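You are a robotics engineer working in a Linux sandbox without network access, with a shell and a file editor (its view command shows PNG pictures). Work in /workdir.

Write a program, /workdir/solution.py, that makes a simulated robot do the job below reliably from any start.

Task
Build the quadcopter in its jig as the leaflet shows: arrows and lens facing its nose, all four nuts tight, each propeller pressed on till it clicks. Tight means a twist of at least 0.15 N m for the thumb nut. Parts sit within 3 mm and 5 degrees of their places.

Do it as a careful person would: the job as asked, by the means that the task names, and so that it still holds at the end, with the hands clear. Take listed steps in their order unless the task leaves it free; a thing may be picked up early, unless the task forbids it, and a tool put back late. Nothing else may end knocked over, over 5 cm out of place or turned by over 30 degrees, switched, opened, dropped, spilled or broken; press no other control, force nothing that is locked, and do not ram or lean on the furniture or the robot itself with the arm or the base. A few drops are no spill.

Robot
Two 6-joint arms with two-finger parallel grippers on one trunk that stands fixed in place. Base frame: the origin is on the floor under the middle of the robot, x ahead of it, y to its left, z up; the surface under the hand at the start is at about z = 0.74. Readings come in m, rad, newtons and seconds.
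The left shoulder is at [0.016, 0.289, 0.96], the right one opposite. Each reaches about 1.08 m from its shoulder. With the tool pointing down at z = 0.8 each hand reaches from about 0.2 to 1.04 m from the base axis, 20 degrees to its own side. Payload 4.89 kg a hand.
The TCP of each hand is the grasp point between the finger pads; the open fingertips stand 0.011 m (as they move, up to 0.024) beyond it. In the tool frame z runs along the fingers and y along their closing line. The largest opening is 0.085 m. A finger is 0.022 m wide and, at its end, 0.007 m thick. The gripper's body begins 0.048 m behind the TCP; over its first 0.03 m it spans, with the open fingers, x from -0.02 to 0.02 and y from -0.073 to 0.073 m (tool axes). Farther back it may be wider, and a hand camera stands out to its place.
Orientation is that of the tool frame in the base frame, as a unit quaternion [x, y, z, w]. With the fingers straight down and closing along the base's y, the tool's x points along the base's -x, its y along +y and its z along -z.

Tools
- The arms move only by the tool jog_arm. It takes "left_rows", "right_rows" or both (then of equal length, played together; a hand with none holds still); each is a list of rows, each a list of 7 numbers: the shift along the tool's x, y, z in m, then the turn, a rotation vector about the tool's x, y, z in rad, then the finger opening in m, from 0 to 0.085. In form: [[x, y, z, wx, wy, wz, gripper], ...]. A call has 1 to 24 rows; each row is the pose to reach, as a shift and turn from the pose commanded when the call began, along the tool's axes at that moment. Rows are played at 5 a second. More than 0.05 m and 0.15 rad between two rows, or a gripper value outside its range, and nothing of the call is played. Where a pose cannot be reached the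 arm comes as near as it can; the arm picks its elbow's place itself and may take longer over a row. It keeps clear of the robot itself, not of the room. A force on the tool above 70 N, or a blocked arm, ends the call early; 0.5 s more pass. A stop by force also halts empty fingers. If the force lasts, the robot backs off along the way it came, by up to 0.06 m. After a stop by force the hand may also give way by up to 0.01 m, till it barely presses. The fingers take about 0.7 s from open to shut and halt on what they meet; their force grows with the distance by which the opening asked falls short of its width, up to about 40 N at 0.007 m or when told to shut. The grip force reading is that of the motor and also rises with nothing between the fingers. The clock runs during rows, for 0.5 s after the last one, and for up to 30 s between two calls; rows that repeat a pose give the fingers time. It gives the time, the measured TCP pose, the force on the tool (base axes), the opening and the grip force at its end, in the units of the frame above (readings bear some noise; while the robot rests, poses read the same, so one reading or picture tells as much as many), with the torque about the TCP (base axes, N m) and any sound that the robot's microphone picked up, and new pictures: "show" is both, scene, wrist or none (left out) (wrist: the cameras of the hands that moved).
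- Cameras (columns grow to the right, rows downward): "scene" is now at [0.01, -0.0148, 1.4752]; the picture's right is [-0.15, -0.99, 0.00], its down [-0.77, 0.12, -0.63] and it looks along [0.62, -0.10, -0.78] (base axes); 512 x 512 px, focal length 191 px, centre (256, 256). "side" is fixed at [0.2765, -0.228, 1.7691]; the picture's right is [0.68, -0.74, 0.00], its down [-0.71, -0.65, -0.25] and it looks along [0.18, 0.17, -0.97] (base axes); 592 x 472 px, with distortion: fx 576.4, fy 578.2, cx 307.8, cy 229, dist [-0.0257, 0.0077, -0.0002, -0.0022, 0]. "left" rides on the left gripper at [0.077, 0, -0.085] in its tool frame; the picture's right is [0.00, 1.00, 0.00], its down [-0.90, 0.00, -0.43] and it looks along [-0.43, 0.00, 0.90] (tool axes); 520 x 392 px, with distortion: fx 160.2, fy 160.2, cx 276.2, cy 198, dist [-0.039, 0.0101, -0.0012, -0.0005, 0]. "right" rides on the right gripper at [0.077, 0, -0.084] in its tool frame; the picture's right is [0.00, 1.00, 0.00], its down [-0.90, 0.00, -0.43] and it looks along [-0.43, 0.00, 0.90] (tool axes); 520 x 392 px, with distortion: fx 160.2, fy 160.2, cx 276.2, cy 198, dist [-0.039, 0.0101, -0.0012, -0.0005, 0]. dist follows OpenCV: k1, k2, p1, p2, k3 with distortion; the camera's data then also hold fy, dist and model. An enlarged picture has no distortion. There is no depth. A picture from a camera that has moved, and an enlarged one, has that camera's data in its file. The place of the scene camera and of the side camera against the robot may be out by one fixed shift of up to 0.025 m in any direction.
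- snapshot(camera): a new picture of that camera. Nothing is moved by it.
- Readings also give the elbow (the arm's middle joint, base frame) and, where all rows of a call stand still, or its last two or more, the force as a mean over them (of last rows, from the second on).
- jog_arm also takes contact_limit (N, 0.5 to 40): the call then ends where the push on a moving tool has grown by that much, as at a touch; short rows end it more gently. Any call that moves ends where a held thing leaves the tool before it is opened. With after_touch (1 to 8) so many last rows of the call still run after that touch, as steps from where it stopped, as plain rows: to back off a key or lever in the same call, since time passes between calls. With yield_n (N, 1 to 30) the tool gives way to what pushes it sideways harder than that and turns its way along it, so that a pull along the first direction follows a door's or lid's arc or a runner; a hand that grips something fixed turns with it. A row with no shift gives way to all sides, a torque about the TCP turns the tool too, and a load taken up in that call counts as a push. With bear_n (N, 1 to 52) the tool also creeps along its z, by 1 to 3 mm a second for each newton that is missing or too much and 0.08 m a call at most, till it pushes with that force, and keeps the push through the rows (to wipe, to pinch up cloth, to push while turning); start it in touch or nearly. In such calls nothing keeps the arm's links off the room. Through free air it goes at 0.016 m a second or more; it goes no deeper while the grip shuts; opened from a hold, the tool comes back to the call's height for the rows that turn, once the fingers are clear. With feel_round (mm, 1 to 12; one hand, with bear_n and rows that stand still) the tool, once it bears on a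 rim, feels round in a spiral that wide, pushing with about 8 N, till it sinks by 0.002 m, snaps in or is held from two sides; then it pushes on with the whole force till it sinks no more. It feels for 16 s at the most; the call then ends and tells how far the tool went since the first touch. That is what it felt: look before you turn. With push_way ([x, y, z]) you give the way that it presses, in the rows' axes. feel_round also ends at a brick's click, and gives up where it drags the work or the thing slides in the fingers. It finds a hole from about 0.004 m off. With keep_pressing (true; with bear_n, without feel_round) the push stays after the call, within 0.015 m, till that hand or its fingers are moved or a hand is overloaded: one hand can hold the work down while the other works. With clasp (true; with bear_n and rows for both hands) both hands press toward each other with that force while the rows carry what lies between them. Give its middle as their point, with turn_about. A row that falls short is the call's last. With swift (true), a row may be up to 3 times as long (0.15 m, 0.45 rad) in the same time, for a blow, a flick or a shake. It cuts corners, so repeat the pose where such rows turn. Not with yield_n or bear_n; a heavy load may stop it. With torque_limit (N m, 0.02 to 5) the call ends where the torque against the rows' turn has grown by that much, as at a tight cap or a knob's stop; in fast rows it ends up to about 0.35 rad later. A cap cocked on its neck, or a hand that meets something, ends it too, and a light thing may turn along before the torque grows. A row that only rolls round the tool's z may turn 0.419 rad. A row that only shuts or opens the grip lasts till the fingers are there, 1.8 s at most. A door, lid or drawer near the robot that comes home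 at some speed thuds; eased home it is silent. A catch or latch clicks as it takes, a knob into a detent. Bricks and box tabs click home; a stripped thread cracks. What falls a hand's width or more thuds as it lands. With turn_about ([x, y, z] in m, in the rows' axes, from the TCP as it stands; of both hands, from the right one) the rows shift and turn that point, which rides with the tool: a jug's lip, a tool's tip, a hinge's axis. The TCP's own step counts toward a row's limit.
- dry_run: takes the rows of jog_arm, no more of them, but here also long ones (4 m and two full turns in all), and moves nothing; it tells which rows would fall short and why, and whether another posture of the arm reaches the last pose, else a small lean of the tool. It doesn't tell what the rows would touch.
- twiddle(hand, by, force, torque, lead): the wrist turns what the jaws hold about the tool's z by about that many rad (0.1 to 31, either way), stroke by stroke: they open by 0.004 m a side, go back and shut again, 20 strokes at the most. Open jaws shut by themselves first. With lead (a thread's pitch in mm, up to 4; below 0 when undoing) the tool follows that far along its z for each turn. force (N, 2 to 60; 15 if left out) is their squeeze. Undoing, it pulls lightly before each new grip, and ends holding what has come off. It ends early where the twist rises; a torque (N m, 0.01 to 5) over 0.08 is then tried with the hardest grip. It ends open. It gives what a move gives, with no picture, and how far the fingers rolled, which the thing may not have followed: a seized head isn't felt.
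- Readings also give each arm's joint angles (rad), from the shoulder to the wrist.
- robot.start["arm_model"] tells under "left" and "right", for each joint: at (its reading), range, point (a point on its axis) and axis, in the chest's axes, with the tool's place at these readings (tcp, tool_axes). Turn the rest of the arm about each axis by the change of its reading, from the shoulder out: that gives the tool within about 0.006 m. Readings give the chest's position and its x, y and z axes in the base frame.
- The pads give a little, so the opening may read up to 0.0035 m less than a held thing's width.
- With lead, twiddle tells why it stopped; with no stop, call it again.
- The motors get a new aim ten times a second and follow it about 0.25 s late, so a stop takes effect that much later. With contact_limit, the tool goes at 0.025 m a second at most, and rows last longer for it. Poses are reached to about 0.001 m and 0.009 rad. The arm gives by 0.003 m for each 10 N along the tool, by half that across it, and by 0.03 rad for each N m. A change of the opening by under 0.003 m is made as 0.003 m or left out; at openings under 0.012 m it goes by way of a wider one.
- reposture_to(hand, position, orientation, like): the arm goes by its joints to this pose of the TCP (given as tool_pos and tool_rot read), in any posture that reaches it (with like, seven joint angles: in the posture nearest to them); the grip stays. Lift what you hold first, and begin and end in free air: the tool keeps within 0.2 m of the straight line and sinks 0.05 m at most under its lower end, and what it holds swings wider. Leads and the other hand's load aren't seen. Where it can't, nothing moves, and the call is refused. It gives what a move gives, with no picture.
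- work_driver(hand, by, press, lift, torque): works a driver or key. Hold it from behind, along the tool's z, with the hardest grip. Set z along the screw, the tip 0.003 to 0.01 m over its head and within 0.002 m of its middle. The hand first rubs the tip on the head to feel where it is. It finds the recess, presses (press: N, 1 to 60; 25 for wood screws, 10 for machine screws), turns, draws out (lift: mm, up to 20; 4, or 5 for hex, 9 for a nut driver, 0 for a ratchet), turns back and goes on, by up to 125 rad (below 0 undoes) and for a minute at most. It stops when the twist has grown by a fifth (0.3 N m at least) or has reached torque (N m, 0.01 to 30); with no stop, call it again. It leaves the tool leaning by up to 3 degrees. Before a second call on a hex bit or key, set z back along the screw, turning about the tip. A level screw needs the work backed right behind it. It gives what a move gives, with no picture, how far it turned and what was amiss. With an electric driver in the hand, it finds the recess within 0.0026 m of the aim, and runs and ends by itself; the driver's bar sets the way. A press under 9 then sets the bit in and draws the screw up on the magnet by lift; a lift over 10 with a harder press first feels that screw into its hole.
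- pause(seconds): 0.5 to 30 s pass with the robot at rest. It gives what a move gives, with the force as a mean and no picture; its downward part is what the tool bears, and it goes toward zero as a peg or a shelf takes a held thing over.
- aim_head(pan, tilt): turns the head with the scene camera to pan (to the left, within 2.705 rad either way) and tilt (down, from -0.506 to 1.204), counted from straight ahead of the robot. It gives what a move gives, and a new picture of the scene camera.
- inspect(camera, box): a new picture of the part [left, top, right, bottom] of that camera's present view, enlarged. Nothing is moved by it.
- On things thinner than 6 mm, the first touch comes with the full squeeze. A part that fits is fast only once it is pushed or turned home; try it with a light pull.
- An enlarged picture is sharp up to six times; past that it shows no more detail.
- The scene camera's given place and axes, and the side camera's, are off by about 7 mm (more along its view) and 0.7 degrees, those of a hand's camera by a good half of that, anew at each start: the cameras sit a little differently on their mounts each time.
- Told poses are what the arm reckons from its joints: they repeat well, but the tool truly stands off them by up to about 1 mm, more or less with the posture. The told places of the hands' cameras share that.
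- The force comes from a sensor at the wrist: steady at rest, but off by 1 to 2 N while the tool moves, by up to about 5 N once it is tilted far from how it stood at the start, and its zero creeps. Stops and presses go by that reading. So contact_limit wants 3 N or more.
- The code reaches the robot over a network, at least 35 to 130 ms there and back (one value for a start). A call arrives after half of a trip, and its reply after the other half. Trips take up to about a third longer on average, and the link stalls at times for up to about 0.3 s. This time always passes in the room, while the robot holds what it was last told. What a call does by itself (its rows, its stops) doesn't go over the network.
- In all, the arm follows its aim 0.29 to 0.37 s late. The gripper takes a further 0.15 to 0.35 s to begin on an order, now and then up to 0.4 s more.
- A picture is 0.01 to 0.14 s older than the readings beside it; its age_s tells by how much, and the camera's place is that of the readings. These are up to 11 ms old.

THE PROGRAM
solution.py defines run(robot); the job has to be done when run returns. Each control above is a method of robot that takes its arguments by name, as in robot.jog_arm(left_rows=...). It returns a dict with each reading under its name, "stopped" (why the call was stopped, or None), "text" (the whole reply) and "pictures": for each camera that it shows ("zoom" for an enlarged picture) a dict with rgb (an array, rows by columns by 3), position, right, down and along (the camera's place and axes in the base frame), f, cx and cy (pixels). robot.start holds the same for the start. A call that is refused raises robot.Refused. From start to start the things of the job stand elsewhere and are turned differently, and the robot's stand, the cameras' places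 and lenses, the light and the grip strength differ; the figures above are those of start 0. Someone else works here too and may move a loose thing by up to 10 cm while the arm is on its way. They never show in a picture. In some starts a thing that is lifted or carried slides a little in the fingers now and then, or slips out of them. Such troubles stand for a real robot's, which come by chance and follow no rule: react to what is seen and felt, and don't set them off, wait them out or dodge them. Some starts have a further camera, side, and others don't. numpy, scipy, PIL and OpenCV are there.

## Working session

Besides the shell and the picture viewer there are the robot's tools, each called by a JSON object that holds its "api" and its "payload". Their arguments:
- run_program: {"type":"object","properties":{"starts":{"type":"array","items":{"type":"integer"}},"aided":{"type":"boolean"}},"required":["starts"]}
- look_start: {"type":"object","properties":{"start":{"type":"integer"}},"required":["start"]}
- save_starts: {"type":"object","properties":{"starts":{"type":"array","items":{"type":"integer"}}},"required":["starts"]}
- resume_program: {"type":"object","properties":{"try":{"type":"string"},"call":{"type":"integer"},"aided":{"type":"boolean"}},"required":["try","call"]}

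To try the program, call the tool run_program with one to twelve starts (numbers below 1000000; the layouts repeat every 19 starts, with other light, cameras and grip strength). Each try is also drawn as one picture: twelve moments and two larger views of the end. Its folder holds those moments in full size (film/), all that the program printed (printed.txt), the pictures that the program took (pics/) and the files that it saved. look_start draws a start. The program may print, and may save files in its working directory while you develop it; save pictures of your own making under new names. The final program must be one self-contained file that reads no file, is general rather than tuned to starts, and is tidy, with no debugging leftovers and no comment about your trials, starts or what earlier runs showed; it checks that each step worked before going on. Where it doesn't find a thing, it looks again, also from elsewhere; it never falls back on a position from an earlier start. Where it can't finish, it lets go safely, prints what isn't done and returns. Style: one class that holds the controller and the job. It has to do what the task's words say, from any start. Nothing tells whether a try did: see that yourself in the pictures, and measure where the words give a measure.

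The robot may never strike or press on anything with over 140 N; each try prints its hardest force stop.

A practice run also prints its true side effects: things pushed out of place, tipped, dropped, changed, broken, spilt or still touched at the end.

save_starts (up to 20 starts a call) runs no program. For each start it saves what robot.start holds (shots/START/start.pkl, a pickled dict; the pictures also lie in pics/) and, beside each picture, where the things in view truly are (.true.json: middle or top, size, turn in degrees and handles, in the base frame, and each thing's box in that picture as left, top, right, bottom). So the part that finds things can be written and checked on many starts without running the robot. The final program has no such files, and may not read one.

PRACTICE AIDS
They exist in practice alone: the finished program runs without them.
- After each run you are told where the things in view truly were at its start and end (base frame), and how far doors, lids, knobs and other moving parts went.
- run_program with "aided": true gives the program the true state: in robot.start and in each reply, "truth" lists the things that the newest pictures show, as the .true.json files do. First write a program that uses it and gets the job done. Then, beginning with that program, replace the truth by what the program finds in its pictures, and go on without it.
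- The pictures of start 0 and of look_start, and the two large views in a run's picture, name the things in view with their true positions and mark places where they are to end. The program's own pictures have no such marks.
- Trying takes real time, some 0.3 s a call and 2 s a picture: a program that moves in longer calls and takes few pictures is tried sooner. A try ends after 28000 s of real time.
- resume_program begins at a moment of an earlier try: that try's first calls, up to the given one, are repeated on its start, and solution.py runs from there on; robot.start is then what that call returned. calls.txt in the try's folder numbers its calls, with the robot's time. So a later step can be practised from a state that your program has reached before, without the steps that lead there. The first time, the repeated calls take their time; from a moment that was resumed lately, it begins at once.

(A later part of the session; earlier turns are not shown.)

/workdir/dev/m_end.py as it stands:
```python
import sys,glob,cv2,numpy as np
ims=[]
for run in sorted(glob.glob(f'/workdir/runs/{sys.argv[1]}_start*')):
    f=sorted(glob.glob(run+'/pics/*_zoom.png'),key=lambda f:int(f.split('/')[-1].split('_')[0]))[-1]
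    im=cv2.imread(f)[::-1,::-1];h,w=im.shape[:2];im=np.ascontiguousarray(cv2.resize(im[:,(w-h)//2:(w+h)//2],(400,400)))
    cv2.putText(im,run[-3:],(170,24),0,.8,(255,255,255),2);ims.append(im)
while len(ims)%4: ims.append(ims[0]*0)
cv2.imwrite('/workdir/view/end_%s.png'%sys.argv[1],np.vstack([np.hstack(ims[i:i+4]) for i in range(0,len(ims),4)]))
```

{"api": "run_program", "payload": {"starts": [322,323,324,325,326,327,328,329,330,331,332,333]}}

```text
start 322: the program ran to its end; ended at 1789 s after 790 calls; force stops 0; side effects: none; picture: runs/026_start322/film.png
truly, at the start (base frame, m): motor arm middle [0.352, 0.231, 0.778], turned -90.0 degrees; spacer sleeve middle [0.557, 0.338, 0.752], turned -32.0 degrees; motor arm middle [0.404, 0.231, 0.778], turned -90.0 degrees; spacer sleeve middle [0.63, 0.092, 0.752], turned -130.0 degrees; motor arm middle [0.456, 0.231, 0.778], turned -90.0 degrees; spacer sleeve middle [0.575, 0.055, 0.766], turned 136.0 degrees; motor arm middle [0.508, 0.231, 0.778], turned -90.0 degrees; spacer sleeve middle [0.623, 0.054, 0.752], turned -16.0 degrees; speed controller middle [0.331, -0.033, 0.761], turned -29.0 degrees; flight controller middle [0.562, 0.111, 0.762], turned -74.0 degrees; flight camera middle [0.637, -0.027, 0.752], turned -135.0 degrees; top plate middle [0.555, -0.3, 0.767], turned -90.0 degrees; thumb nut middle [0.293, -0.289, 0.747], turned 121.0 degrees; push-on propeller middle [0.342, -0.276, 0.77], turned -90.0 degrees; thumb nut middle [0.386, -0.129, 0.761], turned -143.0 degrees; push-on propeller middle [0.382, -0.276, 0.77], turned -90.0 degrees
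truly, at the end (base frame, m): motor arm middle [0.398, 0.042, 0.784], turned 136.0 degrees; spacer sleeve middle [0.433, 0.007, 0.786], turned -51.0 degrees; motor arm middle [0.399, -0.082, 0.784], turned -134.0 degrees; spacer sleeve middle [0.433, -0.046, 0.786], turned -100.0 degrees; motor arm middle [0.522, -0.082, 0.784], turned -45.0 degrees; spacer sleeve middle [0.488, 0.007, 0.786], turned -178.0 degrees; motor arm middle [0.522, 0.042, 0.784], turned 45.0 degrees; spacer sleeve middle [0.488, -0.046, 0.786], turned -17.0 degrees; speed controller middle [0.46, -0.02, 0.774], turned -90.0 degrees; flight controller middle [0.46, -0.02, 0.784], turned -90.0 degrees; flight camera middle [0.521, -0.02, 0.78], turned -90.0 degrees; top plate middle [0.46, -0.019, 0.804], turned -90.0 degrees; thumb nut middle [0.434, 0.007, 0.808], turned 70.0 degrees; push-on propeller middle [0.368, 0.071, 0.802], turned -45.0 degrees; thumb nut middle [0.487, -0.047, 0.808], turned -176.0 degrees; push-on propeller middle [0.369, -0.112, 0.802], turned -134.0 degrees
The quadcopter is built.

start 323: the program ran to its end; ended at 1714 s after 792 calls; force stops 0; side effects: none; picture: runs/026_start323/film.png
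truly, at the start (base frame, m): motor arm middle [0.402, 0.131, 0.778], turned -90.0 degrees; spacer sleeve middle [0.494, -0.04, 0.766], turned 149.0 degrees; motor arm middle [0.454, 0.131, 0.778], turned -90.0 degrees; spacer sleeve middle [0.694, 0.16, 0.752], turned -63.0 degrees; motor arm middle [0.506, 0.131, 0.778], turned -90.0 degrees; spacer sleeve middle [0.685, 0.001, 0.752], turned -56.0 degrees; motor arm middle [0.558, 0.131, 0.778], turned -90.0 degrees; spacer sleeve middle [0.683, 0.072, 0.752], turned 150.0 degrees; speed controller middle [0.407, -0.262, 0.761], turned -73.0 degrees; flight controller middle [0.634, -0.19, 0.762], turned 38.0 degrees; flight camera middle [0.689, -0.388, 0.753], turned 52.0 degrees; top plate middle [0.605, -0.4, 0.767], turned -90.0 degrees; thumb nut middle [0.336, -0.241, 0.747], turned -122.0 degrees; push-on propeller middle [0.392, -0.376, 0.77], turned -90.0 degrees; thumb nut middle [0.471, 0.039, 0.761], turned -77.0 degrees; push-on propeller middle [0.432, -0.376, 0.77], turned -90.0 degrees
truly, at the end (base frame, m): motor arm middle [0.448, -0.058, 0.784], turned 136.0 degrees; spacer sleeve middle [0.537, -0.094, 0.786], turned 129.0 degrees; motor arm middle [0.449, -0.182, 0.784], turned -134.0 degrees; spacer sleeve middle [0.483, -0.092, 0.786], turned -77.0 degrees; motor arm middle [0.573, -0.182, 0.784], turned -44.0 degrees; spacer sleeve middle [0.483, -0.147, 0.786], turned -26.0 degrees; motor arm middle [0.572, -0.058, 0.784], turned 46.0 degrees; spacer sleeve middle [0.537, -0.147, 0.786], turned 135.0 degrees; speed controller middle [0.51, -0.12, 0.774], turned -91.0 degrees; flight controller middle [0.51, -0.12, 0.784], turned -91.0 degrees; flight camera middle [0.571, -0.12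, 0.78], turned -91.0 degrees; top plate middle [0.511, -0.12, 0.804], turned -90.0 degrees; thumb nut middle [0.483, -0.146, 0.808], turned -141.0 degrees; push-on propeller middle [0.418, -0.028, 0.802], turned -45.0 degrees; thumb nut middle [0.538, -0.093, 0.808], turned -110.0 degrees; push-on propeller middle [0.42, -0.213, 0.802], turned 44.0 degrees
Setback: the sleeve is no longer where it was
The quadcopter is built.

start 324: the program ran to its end; ended at 1907 s after 879 calls; force stops 0; side effects: none; picture: runs/026_start324/film.png
truly, at the start (base frame, m): motor arm middle [0.352, 0.231, 0.778], turned -90.0 degrees; spacer sleeve middle [0.292, 0.239, 0.752], turned 44.0 degrees; motor arm middle [0.404, 0.231, 0.778], turned -90.0 degrees; spacer sleeve middle [0.59, 0.144, 0.766], turned -21.0 degrees; motor arm middle [0.456, 0.231, 0.778], turned -90.0 degrees; spacer sleeve middle [0.553, -0.012, 0.766], turned -45.0 degrees; motor arm middle [0.508, 0.231, 0.778], turned -90.0 degrees; spacer sleeve middle [0.605, -0.141, 0.766], turned -69.0 degrees; speed controller middle [0.531, -0.395, 0.754], turned -138.0 degrees; flight controller middle [0.607, -0.074, 0.762], turned -77.0 degrees; flight camera middle [0.672, 0.056, 0.753], turned -58.0 degrees; top plate middle [0.555, -0.3, 0.767], turned -90.0 degrees; thumb nut middle [0.29, -0.279, 0.75], turned -89.0 degrees; push-on propeller middle [0.342, -0.276, 0.77], turned -90.0 degrees; thumb nut middle [0.379, 0.031, 0.761], turned 135.0 degrees; push-on propeller middle [0.382, -0.276, 0.77], turned -90.0 degrees
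truly, at the end (base frame, m): motor arm middle [0.398, 0.042, 0.784], turned 136.0 degrees; spacer sleeve middle [0.433, -0.047, 0.786], turned 51.0 degrees; motor arm middle [0.399, -0.081, 0.784], turned -135.0 degrees; spacer sleeve middle [0.487, -0.046, 0.786], turned -21.0 degrees; motor arm middle [0.522, -0.081, 0.784], turned -45.0 degrees; spacer sleeve middle [0.487, 0.008, 0.786], turned -29.0 degrees; motor arm middle [0.522, 0.043, 0.784], turned 46.0 degrees; spacer sleeve middle [0.433, 0.008, 0.786], turned -96.0 degrees; speed controller middle [0.46, -0.019, 0.774], turned -90.0 degrees; flight controller middle [0.46, -0.019, 0.784], turned -91.0 degrees; flight camera middle [0.52, -0.019, 0.78], turned -90.0 degrees; top plate middle [0.46, -0.02, 0.804], turned -90.0 degrees; thumb nut middle [0.487, -0.046, 0.808], turned -139.0 degrees; push-on propeller middle [0.368, 0.072, 0.802], turned -44.0 degrees; thumb nut middle [0.433, -0.046, 0.808], turned 157.0 degrees; push-on propeller middle [0.369, -0.111, 0.802], turned -135.0 degrees
The quadcopter is built.

start 325: the program ran to its end; ended at 1866 s after 815 calls; force stops 0; side effects: none; picture: runs/026_start325/film.png
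truly, at the start (base frame, m): motor arm middle [0.402, 0.281, 0.778], turned -90.0 degrees; spacer sleeve middle [0.587, 0.404, 0.752], turned -112.0 degrees; motor arm middle [0.454, 0.281, 0.778], turned -90.0 degrees; spacer sleeve middle [0.685, 0.268, 0.752], turned -88.0 degrees; motor arm middle [0.506, 0.281, 0.778], turned -90.0 degrees; spacer sleeve middle [0.676, 0.031, 0.752], turned 56.0 degrees; motor arm middle [0.558, 0.281, 0.778], turned -90.0 degrees; spacer sleeve middle [0.66, 0.192, 0.766], turned -152.0 degrees; speed controller middle [0.567, -0.066, 0.761], turned -146.0 degrees; flight controller middle [0.676, -0.115, 0.756], turned 140.0 degrees; flight camera middle [0.624, 0.065, 0.767], turned 75.0 degrees; top plate middle [0.605, -0.25, 0.767], turned -90.0 degrees; thumb nut middle [0.357, 0.336, 0.761], turned 150.0 degrees; push-on propeller middle [0.392, -0.226, 0.77], turned -90.0 degrees; thumb nut middle [0.339, -0.09, 0.747], turned 75.0 degrees; push-on propeller middle [0.432, -0.226, 0.77], turned -90.0 degrees
truly, at the end (base frame, m): motor arm middle [0.448, 0.092, 0.784], turned 136.0 degrees; spacer sleeve middle [0.483, 0.057, 0.786], turned -142.0 degrees; motor arm middle [0.448, -0.031, 0.784], turned -135.0 degrees; spacer sleeve middle [0.537, 0.003, 0.786], turned -98.0 degrees; motor arm middle [0.572, -0.032, 0.784], turned -44.0 degrees; spacer sleeve middle [0.537, 0.058, 0.786], turned 86.0 degrees; motor arm middle [0.572, 0.092, 0.784], turned 44.0 degrees; spacer sleeve middle [0.483, 0.004, 0.786], turned -131.0 degrees; speed controller middle [0.51, 0.03, 0.774], turned -90.0 degrees; flight controller middle [0.51, 0.03, 0.784], turned -90.0 degrees; flight camera middle [0.57, 0.031, 0.78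], turned -90.0 degrees; top plate middle [0.51, 0.03, 0.804], turned -90.0 degrees; thumb nut middle [0.483, 0.058, 0.808], turned 117.0 degrees; push-on propeller middle [0.418, 0.121, 0.802], turned -45.0 degrees; thumb nut middle [0.537, 0.003, 0.808], turned 36.0 degrees; push-on propeller middle [0.418, -0.061, 0.802], turned -136.0 degrees
Setback: the thumb nut was not gripped squarely
The quadcopter is built.

start 326: the program ran to its end; ended at 1841 s after 817 calls; force stops 0; side effects: none; picture: runs/026_start326/film.png
truly, at the start (base frame, m): motor arm middle [0.402, 0.181, 0.778], turned -90.0 degrees; spacer sleeve middle [0.563, 0.287, 0.752], turned -28.0 degrees; motor arm middle [0.454, 0.181, 0.778], turned -90.0 degrees; spacer sleeve middle [0.683, 0.201, 0.746], turned -97.0 degrees; motor arm middle [0.506, 0.181, 0.778], turned -90.0 degrees; spacer sleeve middle [0.6, -0.109, 0.766], turned -83.0 degrees; motor arm middle [0.558, 0.181, 0.778], turned -90.0 degrees; spacer sleeve middle [0.674, -0.173, 0.752], turned 62.0 degrees; speed controller middle [0.582, -0.27, 0.761], turned -92.0 degrees; flight controller middle [0.697, -0.356, 0.748], turned -119.0 degrees; flight camera middle [0.604, 0.059, 0.767], turned -153.0 degrees; top plate middle [0.605, -0.35, 0.767], turned -90.0 degrees; thumb nut middle [0.437, -0.181, 0.761], turned 73.0 degrees; push-on propeller middle [0.392, -0.326, 0.77], turned -90.0 degrees; thumb nut middle [0.372, -0.176, 0.761], turned -38.0 degrees; push-on propeller middle [0.432, -0.326, 0.77], turned -90.0 degrees
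truly, at the end (base frame, m): motor arm middle [0.449, -0.008, 0.784], turned 135.0 degrees; spacer sleeve middle [0.538, -0.043, 0.786], turned 1.0 degrees; motor arm middle [0.449, -0.132, 0.784], turned -135.0 degrees; spacer sleeve middle [0.483, -0.097, 0.786], turned -64.0 degrees; motor arm middle [0.572, -0.132, 0.784], turned -45.0 degrees; spacer sleeve middle [0.537, -0.097, 0.786], turned -99.0 degrees; motor arm middle [0.573, -0.008, 0.784], turned 45.0 degrees; spacer sleeve middle [0.484, -0.042, 0.786], turned 45.0 degrees; speed controller middle [0.51, -0.069, 0.774], turned -90.0 degrees; flight controller middle [0.511, -0.07, 0.784], turned -90.0 degrees; flight camera middle [0.571, -0.07, 0.78], turned -91.0 degrees; top plate middle [0.511, -0.069, 0.804], turned -90.0 degrees; thumb nut middle [0.537, -0.097, 0.808], turned 40.0 degrees; push-on propeller middle [0.419, 0.022, 0.802], turned -45.0 degrees; thumb nut middle [0.484, -0.042, 0.808], turned -80.0 degrees; push-on propeller middle [0.419, -0.162, 0.802], turned -135.0 degrees
The quadcopter is built.

start 327: the program ran to its end; ended at 1922 s after 817 calls; force stops 0; side effects: none; picture: runs/026_start327/film.png
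truly, at the start (base frame, m): motor arm middle [0.352, 0.131, 0.778], turned -90.0 degrees; spacer sleeve middle [0.602, 0.248, 0.752], turned -26.0 degrees; motor arm middle [0.404, 0.131, 0.778], turned -90.0 degrees; spacer sleeve middle [0.611, -0.021, 0.766], turned 175.0 degrees; motor arm middle [0.456, 0.131, 0.778], turned -90.0 degrees; spacer sleeve middle [0.573, 0.003, 0.766], turned -142.0 degrees; motor arm middle [0.508, 0.131, 0.778], turned -90.0 degrees; spacer sleeve middle [0.63, -0.258, 0.752], turned 17.0 degrees; speed controller middle [0.5, -0.255, 0.761], turned 97.0 degrees; flight controller middle [0.613, -0.185, 0.762], turned 130.0 degrees; flight camera middle [0.665, 0.155, 0.753], turned -23.0 degrees; top plate middle [0.555, -0.4, 0.767], turned -90.0 degrees; thumb nut middle [0.379, -0.165, 0.761], turned 36.0 degrees; push-on propeller middle [0.342, -0.376, 0.77], turned -90.0 degrees; thumb nut middle [0.357, 0.002, 0.761], turned 168.0 degrees; push-on propeller middle [0.382, -0.376, 0.77], turned -90.0 degrees
truly, at the end (base frame, m): motor arm middle [0.398, -0.058, 0.784], turned 135.0 degrees; spacer sleeve middle [0.434, -0.093, 0.786], turned 10.0 degrees; motor arm middle [0.398, -0.182, 0.784], turned -135.0 degrees; spacer sleeve middle [0.486, -0.147, 0.786], turned 159.0 degrees; motor arm middle [0.522, -0.059, 0.784], turned 45.0 degrees; spacer sleeve middle [0.487, -0.093, 0.786], turned -155.0 degrees; motor arm middle [0.522, -0.182, 0.784], turned -45.0 degrees; spacer sleeve middle [0.433, -0.146, 0.786], turned 31.0 degrees; speed controller middle [0.46, -0.12, 0.774], turned -91.0 degrees; flight controller middle [0.46, -0.12, 0.784], turned -91.0 degrees; flight camera middle [0.52, -0.121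, 0.78], turned -91.0 degrees; top plate middle [0.46, -0.12, 0.804], turned -91.0 degrees; thumb nut middle [0.487, -0.147, 0.808], turned -2.0 degrees; push-on propeller middle [0.368, -0.028, 0.802], turned -44.0 degrees; thumb nut middle [0.433, -0.146, 0.808], turned 123.0 degrees; push-on propeller middle [0.368, -0.212, 0.802], turned 44.0 degrees
Setback: the thumb nut is no longer where it was
The quadcopter is built.

start 328: the program ran to its end; ended at 1551 s after 675 calls; force stops 0; side effects: none; picture: runs/026_start328/film.png
truly, at the start (base frame, m): motor arm middle [0.352, 0.181, 0.778], turned -90.0 degrees; spacer sleeve middle [0.493, 0.006, 0.766], turned -135.0 degrees; motor arm middle [0.404, 0.181, 0.778], turned -90.0 degrees; spacer sleeve middle [0.594, -0.074, 0.766], turned 3.0 degrees; motor arm middle [0.456, 0.181, 0.778], turned -90.0 degrees; spacer sleeve middle [0.624, 0.239, 0.752], turned -112.0 degrees; motor arm middle [0.508, 0.181, 0.778], turned -90.0 degrees; spacer sleeve middle [0.608, 0.024, 0.766], turned -60.0 degrees; speed controller middle [0.507, -0.198, 0.761], turned 155.0 degrees; flight controller middle [0.661, -0.317, 0.748], turned -106.0 degrees; flight camera middle [0.596, -0.178, 0.767], turned -79.0 degrees; top plate middle [0.555, -0.35, 0.767], turned -90.0 degrees; thumb nut middle [0.397, 0.06, 0.761], turned 158.0 degrees; push-on propeller middle [0.342, -0.326, 0.77], turned -90.0 degrees; thumb nut middle [0.366, -0.098, 0.761], turned 100.0 degrees; push-on propeller middle [0.382, -0.326, 0.77], turned -90.0 degrees
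truly, at the end (base frame, m): motor arm middle [0.399, -0.008, 0.784], turned 136.0 degrees; spacer sleeve middle [0.487, -0.042, 0.786], turned -75.0 degrees; motor arm middle [0.399, -0.131, 0.784], turned -134.0 degrees; spacer sleeve middle [0.488, -0.097, 0.786], turned -12.0 degrees; motor arm middle [0.522, -0.132, 0.784], turned -45.0 degrees; spacer sleeve middle [0.433, -0.042, 0.786], turned -112.0 degrees; motor arm middle [0.522, -0.008, 0.784], turned 45.0 degrees; spacer sleeve middle [0.433, -0.097, 0.786], turned -60.0 degrees; speed controller middle [0.461, -0.069, 0.774], turned -90.0 degrees; flight controller middle [0.46, -0.07, 0.784], turned -90.0 degrees; flight camera middle [0.52, -0.07, 0.78], turned -90.0 degrees; top plate middle [0.46, -0.069, 0.804], turned -90.0 degrees; thumb nut middle [0.434, -0.042, 0.808], turned 79.0 degrees; push-on propeller middle [0.368, 0.022, 0.802], turned -45.0 degrees; thumb nut middle [0.487, -0.097, 0.808], turned 34.0 degrees; push-on propeller middle [0.369, -0.162, 0.802], turned -136.0 degrees
The quadcopter is built.

start 329: the program ran to its end; ended at 1844 s after 772 calls; force stops 0; side effects: none; picture: runs/026_start329/film.png
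truly, at the start (base frame, m): motor arm middle [0.402, 0.231, 0.778], turned -90.0 degrees; spacer sleeve middle [0.342, 0.151, 0.752], turned -46.0 degrees; motor arm middle [0.454, 0.231, 0.778], turned -90.0 degrees; spacer sleeve middle [0.603, 0.127, 0.766], turned -97.0 degrees; motor arm middle [0.506, 0.231, 0.778], turned -90.0 degrees; spacer sleeve middle [0.639, 0.242, 0.766], turned -151.0 degrees; motor arm middle [0.558, 0.231, 0.778], turned -90.0 degrees; spacer sleeve middle [0.592, 0.265, 0.766], turned -90.0 degrees; speed controller middle [0.381, -0.158, 0.761], turned -139.0 degrees; flight controller middle [0.645, 0.019, 0.762], turned -177.0 degrees; flight camera middle [0.659, -0.103, 0.767], turned 21.0 degrees; top plate middle [0.605, -0.3, 0.767], turned -90.0 degrees; thumb nut middle [0.326, 0.015, 0.747], turned -175.0 degrees; push-on propeller middle [0.392, -0.276, 0.77], turned -90.0 degrees; thumb nut middle [0.551, 0.142, 0.761], turned 53.0 degrees; push-on propeller middle [0.432, -0.276, 0.77], turned -90.0 degrees
truly, at the end (base frame, m): motor arm middle [0.448, 0.041, 0.784], turned 136.0 degrees; spacer sleeve middle [0.537, -0.047, 0.786], turned -45.0 degrees; motor arm middle [0.449, -0.082, 0.784], turned -134.0 degrees; spacer sleeve middle [0.538, 0.007, 0.786], turned -36.0 degrees; motor arm middle [0.573, -0.082, 0.784], turned -45.0 degrees; spacer sleeve middle [0.483, -0.047, 0.786], turned -105.0 degrees; motor arm middle [0.572, 0.042, 0.784], turned 46.0 degrees; spacer sleeve middle [0.484, 0.007, 0.786], turned -101.0 degrees; speed controller middle [0.51, -0.02, 0.774], turned -90.0 degrees; flight controller middle [0.51, -0.02, 0.784], turned -90.0 degrees; flight camera middle [0.571,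 -0.02, 0.78], turned -90.0 degrees; top plate middle [0.51, -0.02, 0.804], turned -90.0 degrees; thumb nut middle [0.537, -0.047, 0.808], turned 136.0 degrees; push-on propeller middle [0.418, 0.071, 0.802], turned -45.0 degrees; thumb nut middle [0.484, 0.007, 0.808], turned 13.0 degrees; push-on propeller middle [0.42, -0.112, 0.802], turned -135.0 degrees
Setback: the sleeve is no longer where it was
The quadcopter is built.

start 330: the program ran to its end; ended at 1959 s after 878 calls; force stops 0; side effects: none; picture: runs/026_start330/film.png
truly, at the start (base frame, m): motor arm middle [0.352, 0.281, 0.778], turned -90.0 degrees; spacer sleeve middle [0.439, 0.361, 0.766], turned 6.0 degrees; motor arm middle [0.404, 0.281, 0.778], turned -90.0 degrees; spacer sleeve middle [0.605, 0.264, 0.766], turned 76.0 degrees; motor arm middle [0.456, 0.281, 0.778], turned -90.0 degrees; spacer sleeve middle [0.541, 0.144, 0.766], turned 149.0 degrees; motor arm middle [0.508, 0.281, 0.778], turned -90.0 degrees; spacer sleeve middle [0.602, 0.202, 0.766], turned -12.0 degrees; speed controller middle [0.403, -0.069, 0.761], turned 144.0 degrees; flight controller middle [0.644, -0.266, 0.748], turned -56.0 degrees; flight camera middle [0.64, -0.003, 0.752], turned -63.0 degrees; top plate middle [0.555, -0.25, 0.767], turned -90.0 degrees; thumb nut middle [0.381, 0.06, 0.761], turned 131.0 degrees; push-on propeller middle [0.342, -0.226, 0.77], turned -90.0 degrees; thumb nut middle [0.456, 0.196, 0.761], turned -74.0 degrees; push-on propeller middle [0.382, -0.226, 0.77], turned -90.0 degrees
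truly, at the end (base frame, m): motor arm middle [0.398, 0.092, 0.784], turned 136.0 degrees; spacer sleeve middle [0.433, 0.057, 0.786], turned -22.0 degrees; motor arm middle [0.398, -0.031, 0.784], turned -134.0 degrees; spacer sleeve middle [0.433, 0.003, 0.786], turned 95.0 degrees; motor arm middle [0.522, 0.092, 0.784], turned 44.0 degrees; spacer sleeve middle [0.487, 0.057, 0.786], turned 173.0 degrees; motor arm middle [0.522, -0.031, 0.784], turned -44.0 degrees; spacer sleeve middle [0.487, 0.004, 0.786], turned -12.0 degrees; speed controller middle [0.459, 0.031, 0.774], turned -90.0 degrees; flight controller middle [0.459, 0.03, 0.784], turned -90.0 degrees; flight camera middle [0.52, 0.031, 0.78], turned -90.0 degrees; top plate middle [0.46, 0.031, 0.804], turned -90.0 degrees; thumb nut middle [0.487, 0.058, 0.808], turned 97.0 degrees; push-on propeller middle [0.367, 0.122, 0.802], turned -44.0 degrees; thumb nut middle [0.433, 0.058, 0.808], turned -112.0 degrees; push-on propeller middle [0.369, -0.062, 0.802], turned -135.0 degrees
The quadcopter is built.

start 331: the program ran to its end; ended at 1832 s after 797 calls; force stops 0; side effects: none; picture: runs/026_start331/film.png
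truly, at the start (base frame, m): motor arm middle [0.452, 0.231, 0.778], turned -90.0 degrees; spacer sleeve middle [0.731, 0.325, 0.752], turned 13.0 degrees; motor arm middle [0.504, 0.231, 0.778], turned -90.0 degrees; spacer sleeve middle [0.722, -0.088, 0.752], turned 41.0 degrees; motor arm middle [0.556, 0.231, 0.778], turned -90.0 degrees; spacer sleeve middle [0.645, -0.095, 0.766], turned 134.0 degrees; motor arm middle [0.608, 0.231, 0.778], turned -90.0 degrees; spacer sleeve middle [0.742, 0.239, 0.752], turned -67.0 degrees; speed controller middle [0.545, -0.119, 0.761], turned 125.0 degrees; flight controller middle [0.756, -0.294, 0.748], turned -41.0 degrees; flight camera middle [0.673, 0.116, 0.767], turned 111.0 degrees; top plate middle [0.655, -0.3, 0.767], turned -90.0 degrees; thumb nut middle [0.621, 0.057, 0.761], turned -174.0 degrees; push-on propeller middle [0.442, -0.276, 0.77], turned -90.0 degrees; thumb nut middle [0.368, 0.106, 0.747], turned -7.0 degrees; push-on propeller middle [0.482, -0.276, 0.77], turned -90.0 degrees
truly, at the end (base frame, m): motor arm middle [0.498, 0.043, 0.784], turned 135.0 degrees; spacer sleeve middle [0.588, -0.046, 0.786], turned -24.0 degrees; motor arm middle [0.499, -0.082, 0.784], turned -134.0 degrees; spacer sleeve middle [0.534, 0.008, 0.786], turned -6.0 degrees; motor arm middle [0.622, 0.042, 0.784], turned 45.0 degrees; spacer sleeve middle [0.534, -0.047, 0.786], turned -172.0 degrees; motor arm middle [0.622, -0.081, 0.784], turned -45.0 degrees; spacer sleeve middle [0.587, 0.007, 0.786], turned -52.0 degrees; speed controller middle [0.56, -0.02, 0.774], turned -90.0 degrees; flight controller middle [0.56, -0.02, 0.784], turned -90.0 degrees; flight camera middle [0.621, -0.019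, 0.78], turned -90.0 degrees; top plate middle [0.561, -0.019, 0.804], turned -90.0 degrees; thumb nut middle [0.588, 0.007, 0.808], turned 128.0 degrees; push-on propeller middle [0.468, 0.073, 0.802], turned -45.0 degrees; thumb nut middle [0.534, 0.008, 0.808], turned -35.0 degrees; push-on propeller middle [0.469, -0.112, 0.802], turned -136.0 degrees
The quadcopter is built.

start 332: the program ran to its end; ended at 1814 s after 776 calls; force stops 0; side effects: none; picture: runs/026_start332/film.png
truly, at the start (base frame, m): motor arm middle [0.402, 0.181, 0.778], turned -90.0 degrees; spacer sleeve middle [0.427, 0.089, 0.766], turned 101.0 degrees; motor arm middle [0.454, 0.181, 0.778], turned -90.0 degrees; spacer sleeve middle [0.619, 0.082, 0.766], turned 108.0 degrees; motor arm middle [0.506, 0.181, 0.778], turned -90.0 degrees; spacer sleeve middle [0.631, 0.05, 0.766], turned 86.0 degrees; motor arm middle [0.558, 0.181, 0.778], turned -90.0 degrees; spacer sleeve middle [0.616, -0.188, 0.766], turned -94.0 degrees; speed controller middle [0.506, -0.164, 0.761], turned -140.0 degrees; flight controller middle [0.669, -0.22, 0.756], turned 5.0 degrees; flight camera middle [0.679, -0.142, 0.753], turned 20.0 degrees; top plate middle [0.605, -0.35, 0.767], turned -90.0 degrees; thumb nut middle [0.402, -0.206, 0.761], turned 177.0 degrees; push-on propeller middle [0.392, -0.326, 0.77], turned -90.0 degrees; thumb nut middle [0.337, 0.192, 0.747], turned 51.0 degrees; push-on propeller middle [0.432, -0.326, 0.77], turned -90.0 degrees
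truly, at the end (base frame, m): motor arm middle [0.449, -0.008, 0.784], turned 135.0 degrees; spacer sleeve middle [0.482, -0.097, 0.786], turned 132.0 degrees; motor arm middle [0.448, -0.131, 0.784], turned -135.0 degrees; spacer sleeve middle [0.483, -0.042, 0.786], turned 85.0 degrees; motor arm middle [0.571, -0.133, 0.784], turned -46.0 degrees; spacer sleeve middle [0.537, -0.043, 0.786], turned 70.0 degrees; motor arm middle [0.572, -0.008, 0.784], turned 46.0 degrees; spacer sleeve middle [0.536, -0.097, 0.786], turned -40.0 degrees; speed controller middle [0.51, -0.07, 0.774], turned -91.0 degrees; flight controller middle [0.51, -0.07, 0.784], turned -91.0 degrees; flight camera middle [0.57, -0.071, 0.78], turned -91.0 degrees; top plate middle [0.51, -0.07, 0.804], turned -91.0 degrees; thumb nut middle [0.537, -0.097, 0.808], turned 95.0 degrees; push-on propeller middle [0.419, 0.022, 0.802], turned -45.0 degrees; thumb nut middle [0.483, -0.043, 0.808], turned -8.0 degrees; push-on propeller middle [0.418, -0.161, 0.802], turned -135.0 degrees
The quadcopter is built.

start 333: the program ran to its end; ended at 1948 s after 893 calls; force stops 0; side effects: none; picture: runs/026_start333/film.png
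truly, at the start (base frame, m): motor arm middle [0.402, 0.181, 0.778], turned -90.0 degrees; spacer sleeve middle [0.358, 0.075, 0.766], turned -146.0 degrees; motor arm middle [0.454, 0.181, 0.778], turned -90.0 degrees; spacer sleeve middle [0.592, 0.087, 0.766], turned 53.0 degrees; motor arm middle [0.506, 0.181, 0.778], turned -90.0 degrees; spacer sleeve middle [0.682, 0.009, 0.752], turned 136.0 degrees; motor arm middle [0.558, 0.181, 0.778], turned -90.0 degrees; spacer sleeve middle [0.599, -0.03, 0.766], turned -97.0 degrees; speed controller middle [0.573, -0.206, 0.761], turned 155.0 degrees; flight controller middle [0.644, -0.142, 0.762], turned 150.0 degrees; flight camera middle [0.624, 0.024, 0.767], turned 141.0 degrees; top plate middle [0.605, -0.35, 0.767], turned -90.0 degrees; thumb nut middle [0.493, 0.053, 0.761], turned 81.0 degrees; push-on propeller middle [0.392, -0.326, 0.77], turned -90.0 degrees; thumb nut middle [0.584, -0.144, 0.761], turned -113.0 degrees; push-on propeller middle [0.432, -0.326, 0.77], turned -90.0 degrees
truly, at the end (base frame, m): motor arm middle [0.448, -0.008, 0.784], turned 136.0 degrees; spacer sleeve middle [0.482, -0.097, 0.786], turned -101.0 degrees; motor arm middle [0.448, -0.132, 0.784], turned -135.0 degrees; spacer sleeve middle [0.483, -0.042, 0.786], turned 10.0 degrees; motor arm middle [0.572, -0.132, 0.784], turned -45.0 degrees; spacer sleeve middle [0.537, -0.097, 0.786], turned 91.0 degrees; motor arm middle [0.572, -0.009, 0.784], turned 44.0 degrees; spacer sleeve middle [0.537, -0.043, 0.786], turned -69.0 degrees; speed controller middle [0.51, -0.07, 0.774], turned -90.0 degrees; flight controller middle [0.51, -0.07, 0.784], turned -90.0 degrees; flight camera middle [0.57,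 -0.069, 0.78], turned -90.0 degrees; top plate middle [0.51, -0.069, 0.804], turned -91.0 degrees; thumb nut middle [0.482, -0.096, 0.808], turned 44.0 degrees; push-on propeller middle [0.418, 0.022, 0.802], turned -45.0 degrees; thumb nut middle [0.536, -0.097, 0.808], turned 158.0 degrees; push-on propeller middle [0.418, -0.162, 0.802], turned -135.0 degrees
Setback: the sleeve slipped out of the fingers
The quadcopter is built.
```

```bash
cd /workdir; python dev/m_end.py 026; for r in runs/026_*; do echo $r $(grep -c twiddle $r/calls.txt) "$(cat $r/printed.txt | tr '\n' '|')"; done; cmp solution.py old/final_023.py && cmp solution.py runs/026_start333/solution.py && echo final-unchanged; cp solution.py old/final_026.py
```

```text
runs/026_start322 12 The quadcopter is built.|
runs/026_start323 12 Setback: the sleeve is no longer where it was|The quadcopter is built.|
runs/026_start324 12 The quadcopter is built.|
runs/026_start325 12 Setback: the thumb nut was not gripped squarely|The quadcopter is built.|
runs/026_start326 12 The quadcopter is built.|
runs/026_start327 12 Setback: the thumb nut is no longer where it was|The quadcopter is built.|
runs/026_start328 12 The quadcopter is built.|
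runs/026_start329 12 Setback: the sleeve is no longer where it was|The quadcopter is built.|
runs/026_start330 12 The quadcopter is built.|
runs/026_start331 12 The quadcopter is built.|
runs/026_start332 12 The quadcopter is built.|
runs/026_start333 12 Setback: the sleeve slipped out of the fingers|The quadcopter is built.|
final-unchanged
```

View /workdir/view/end_026.png

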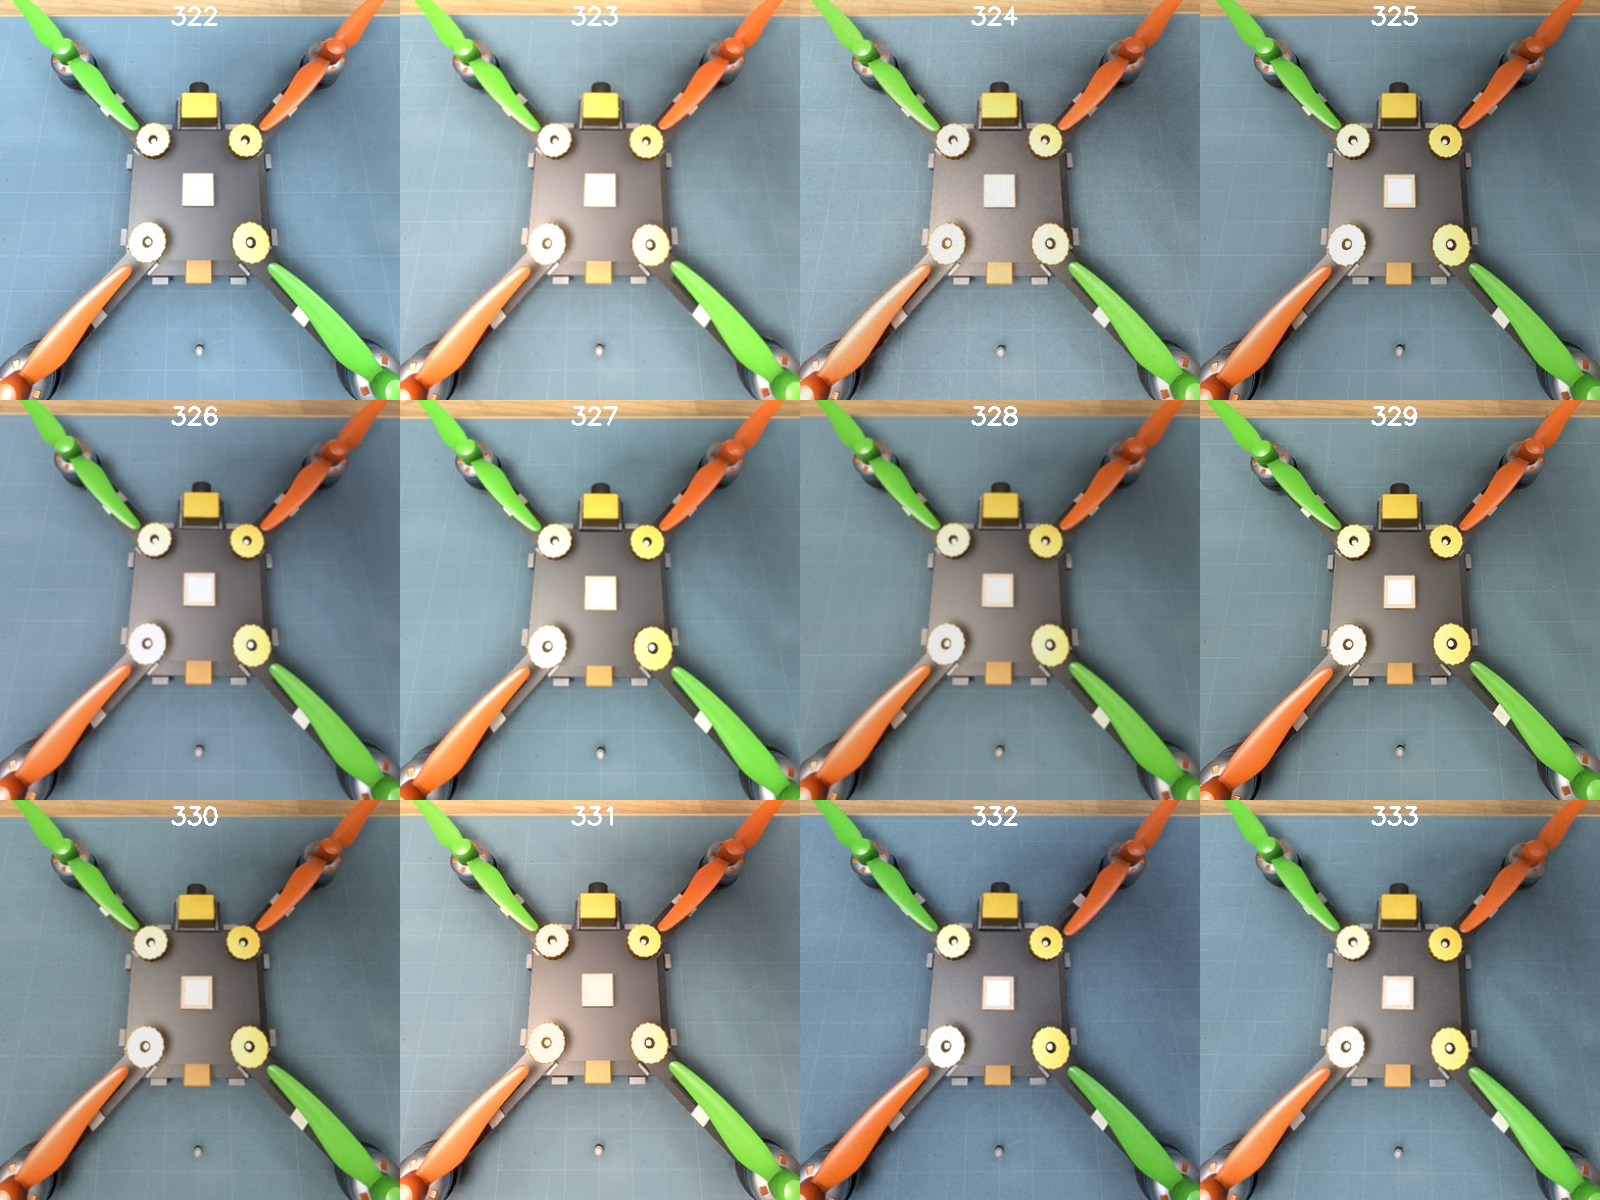

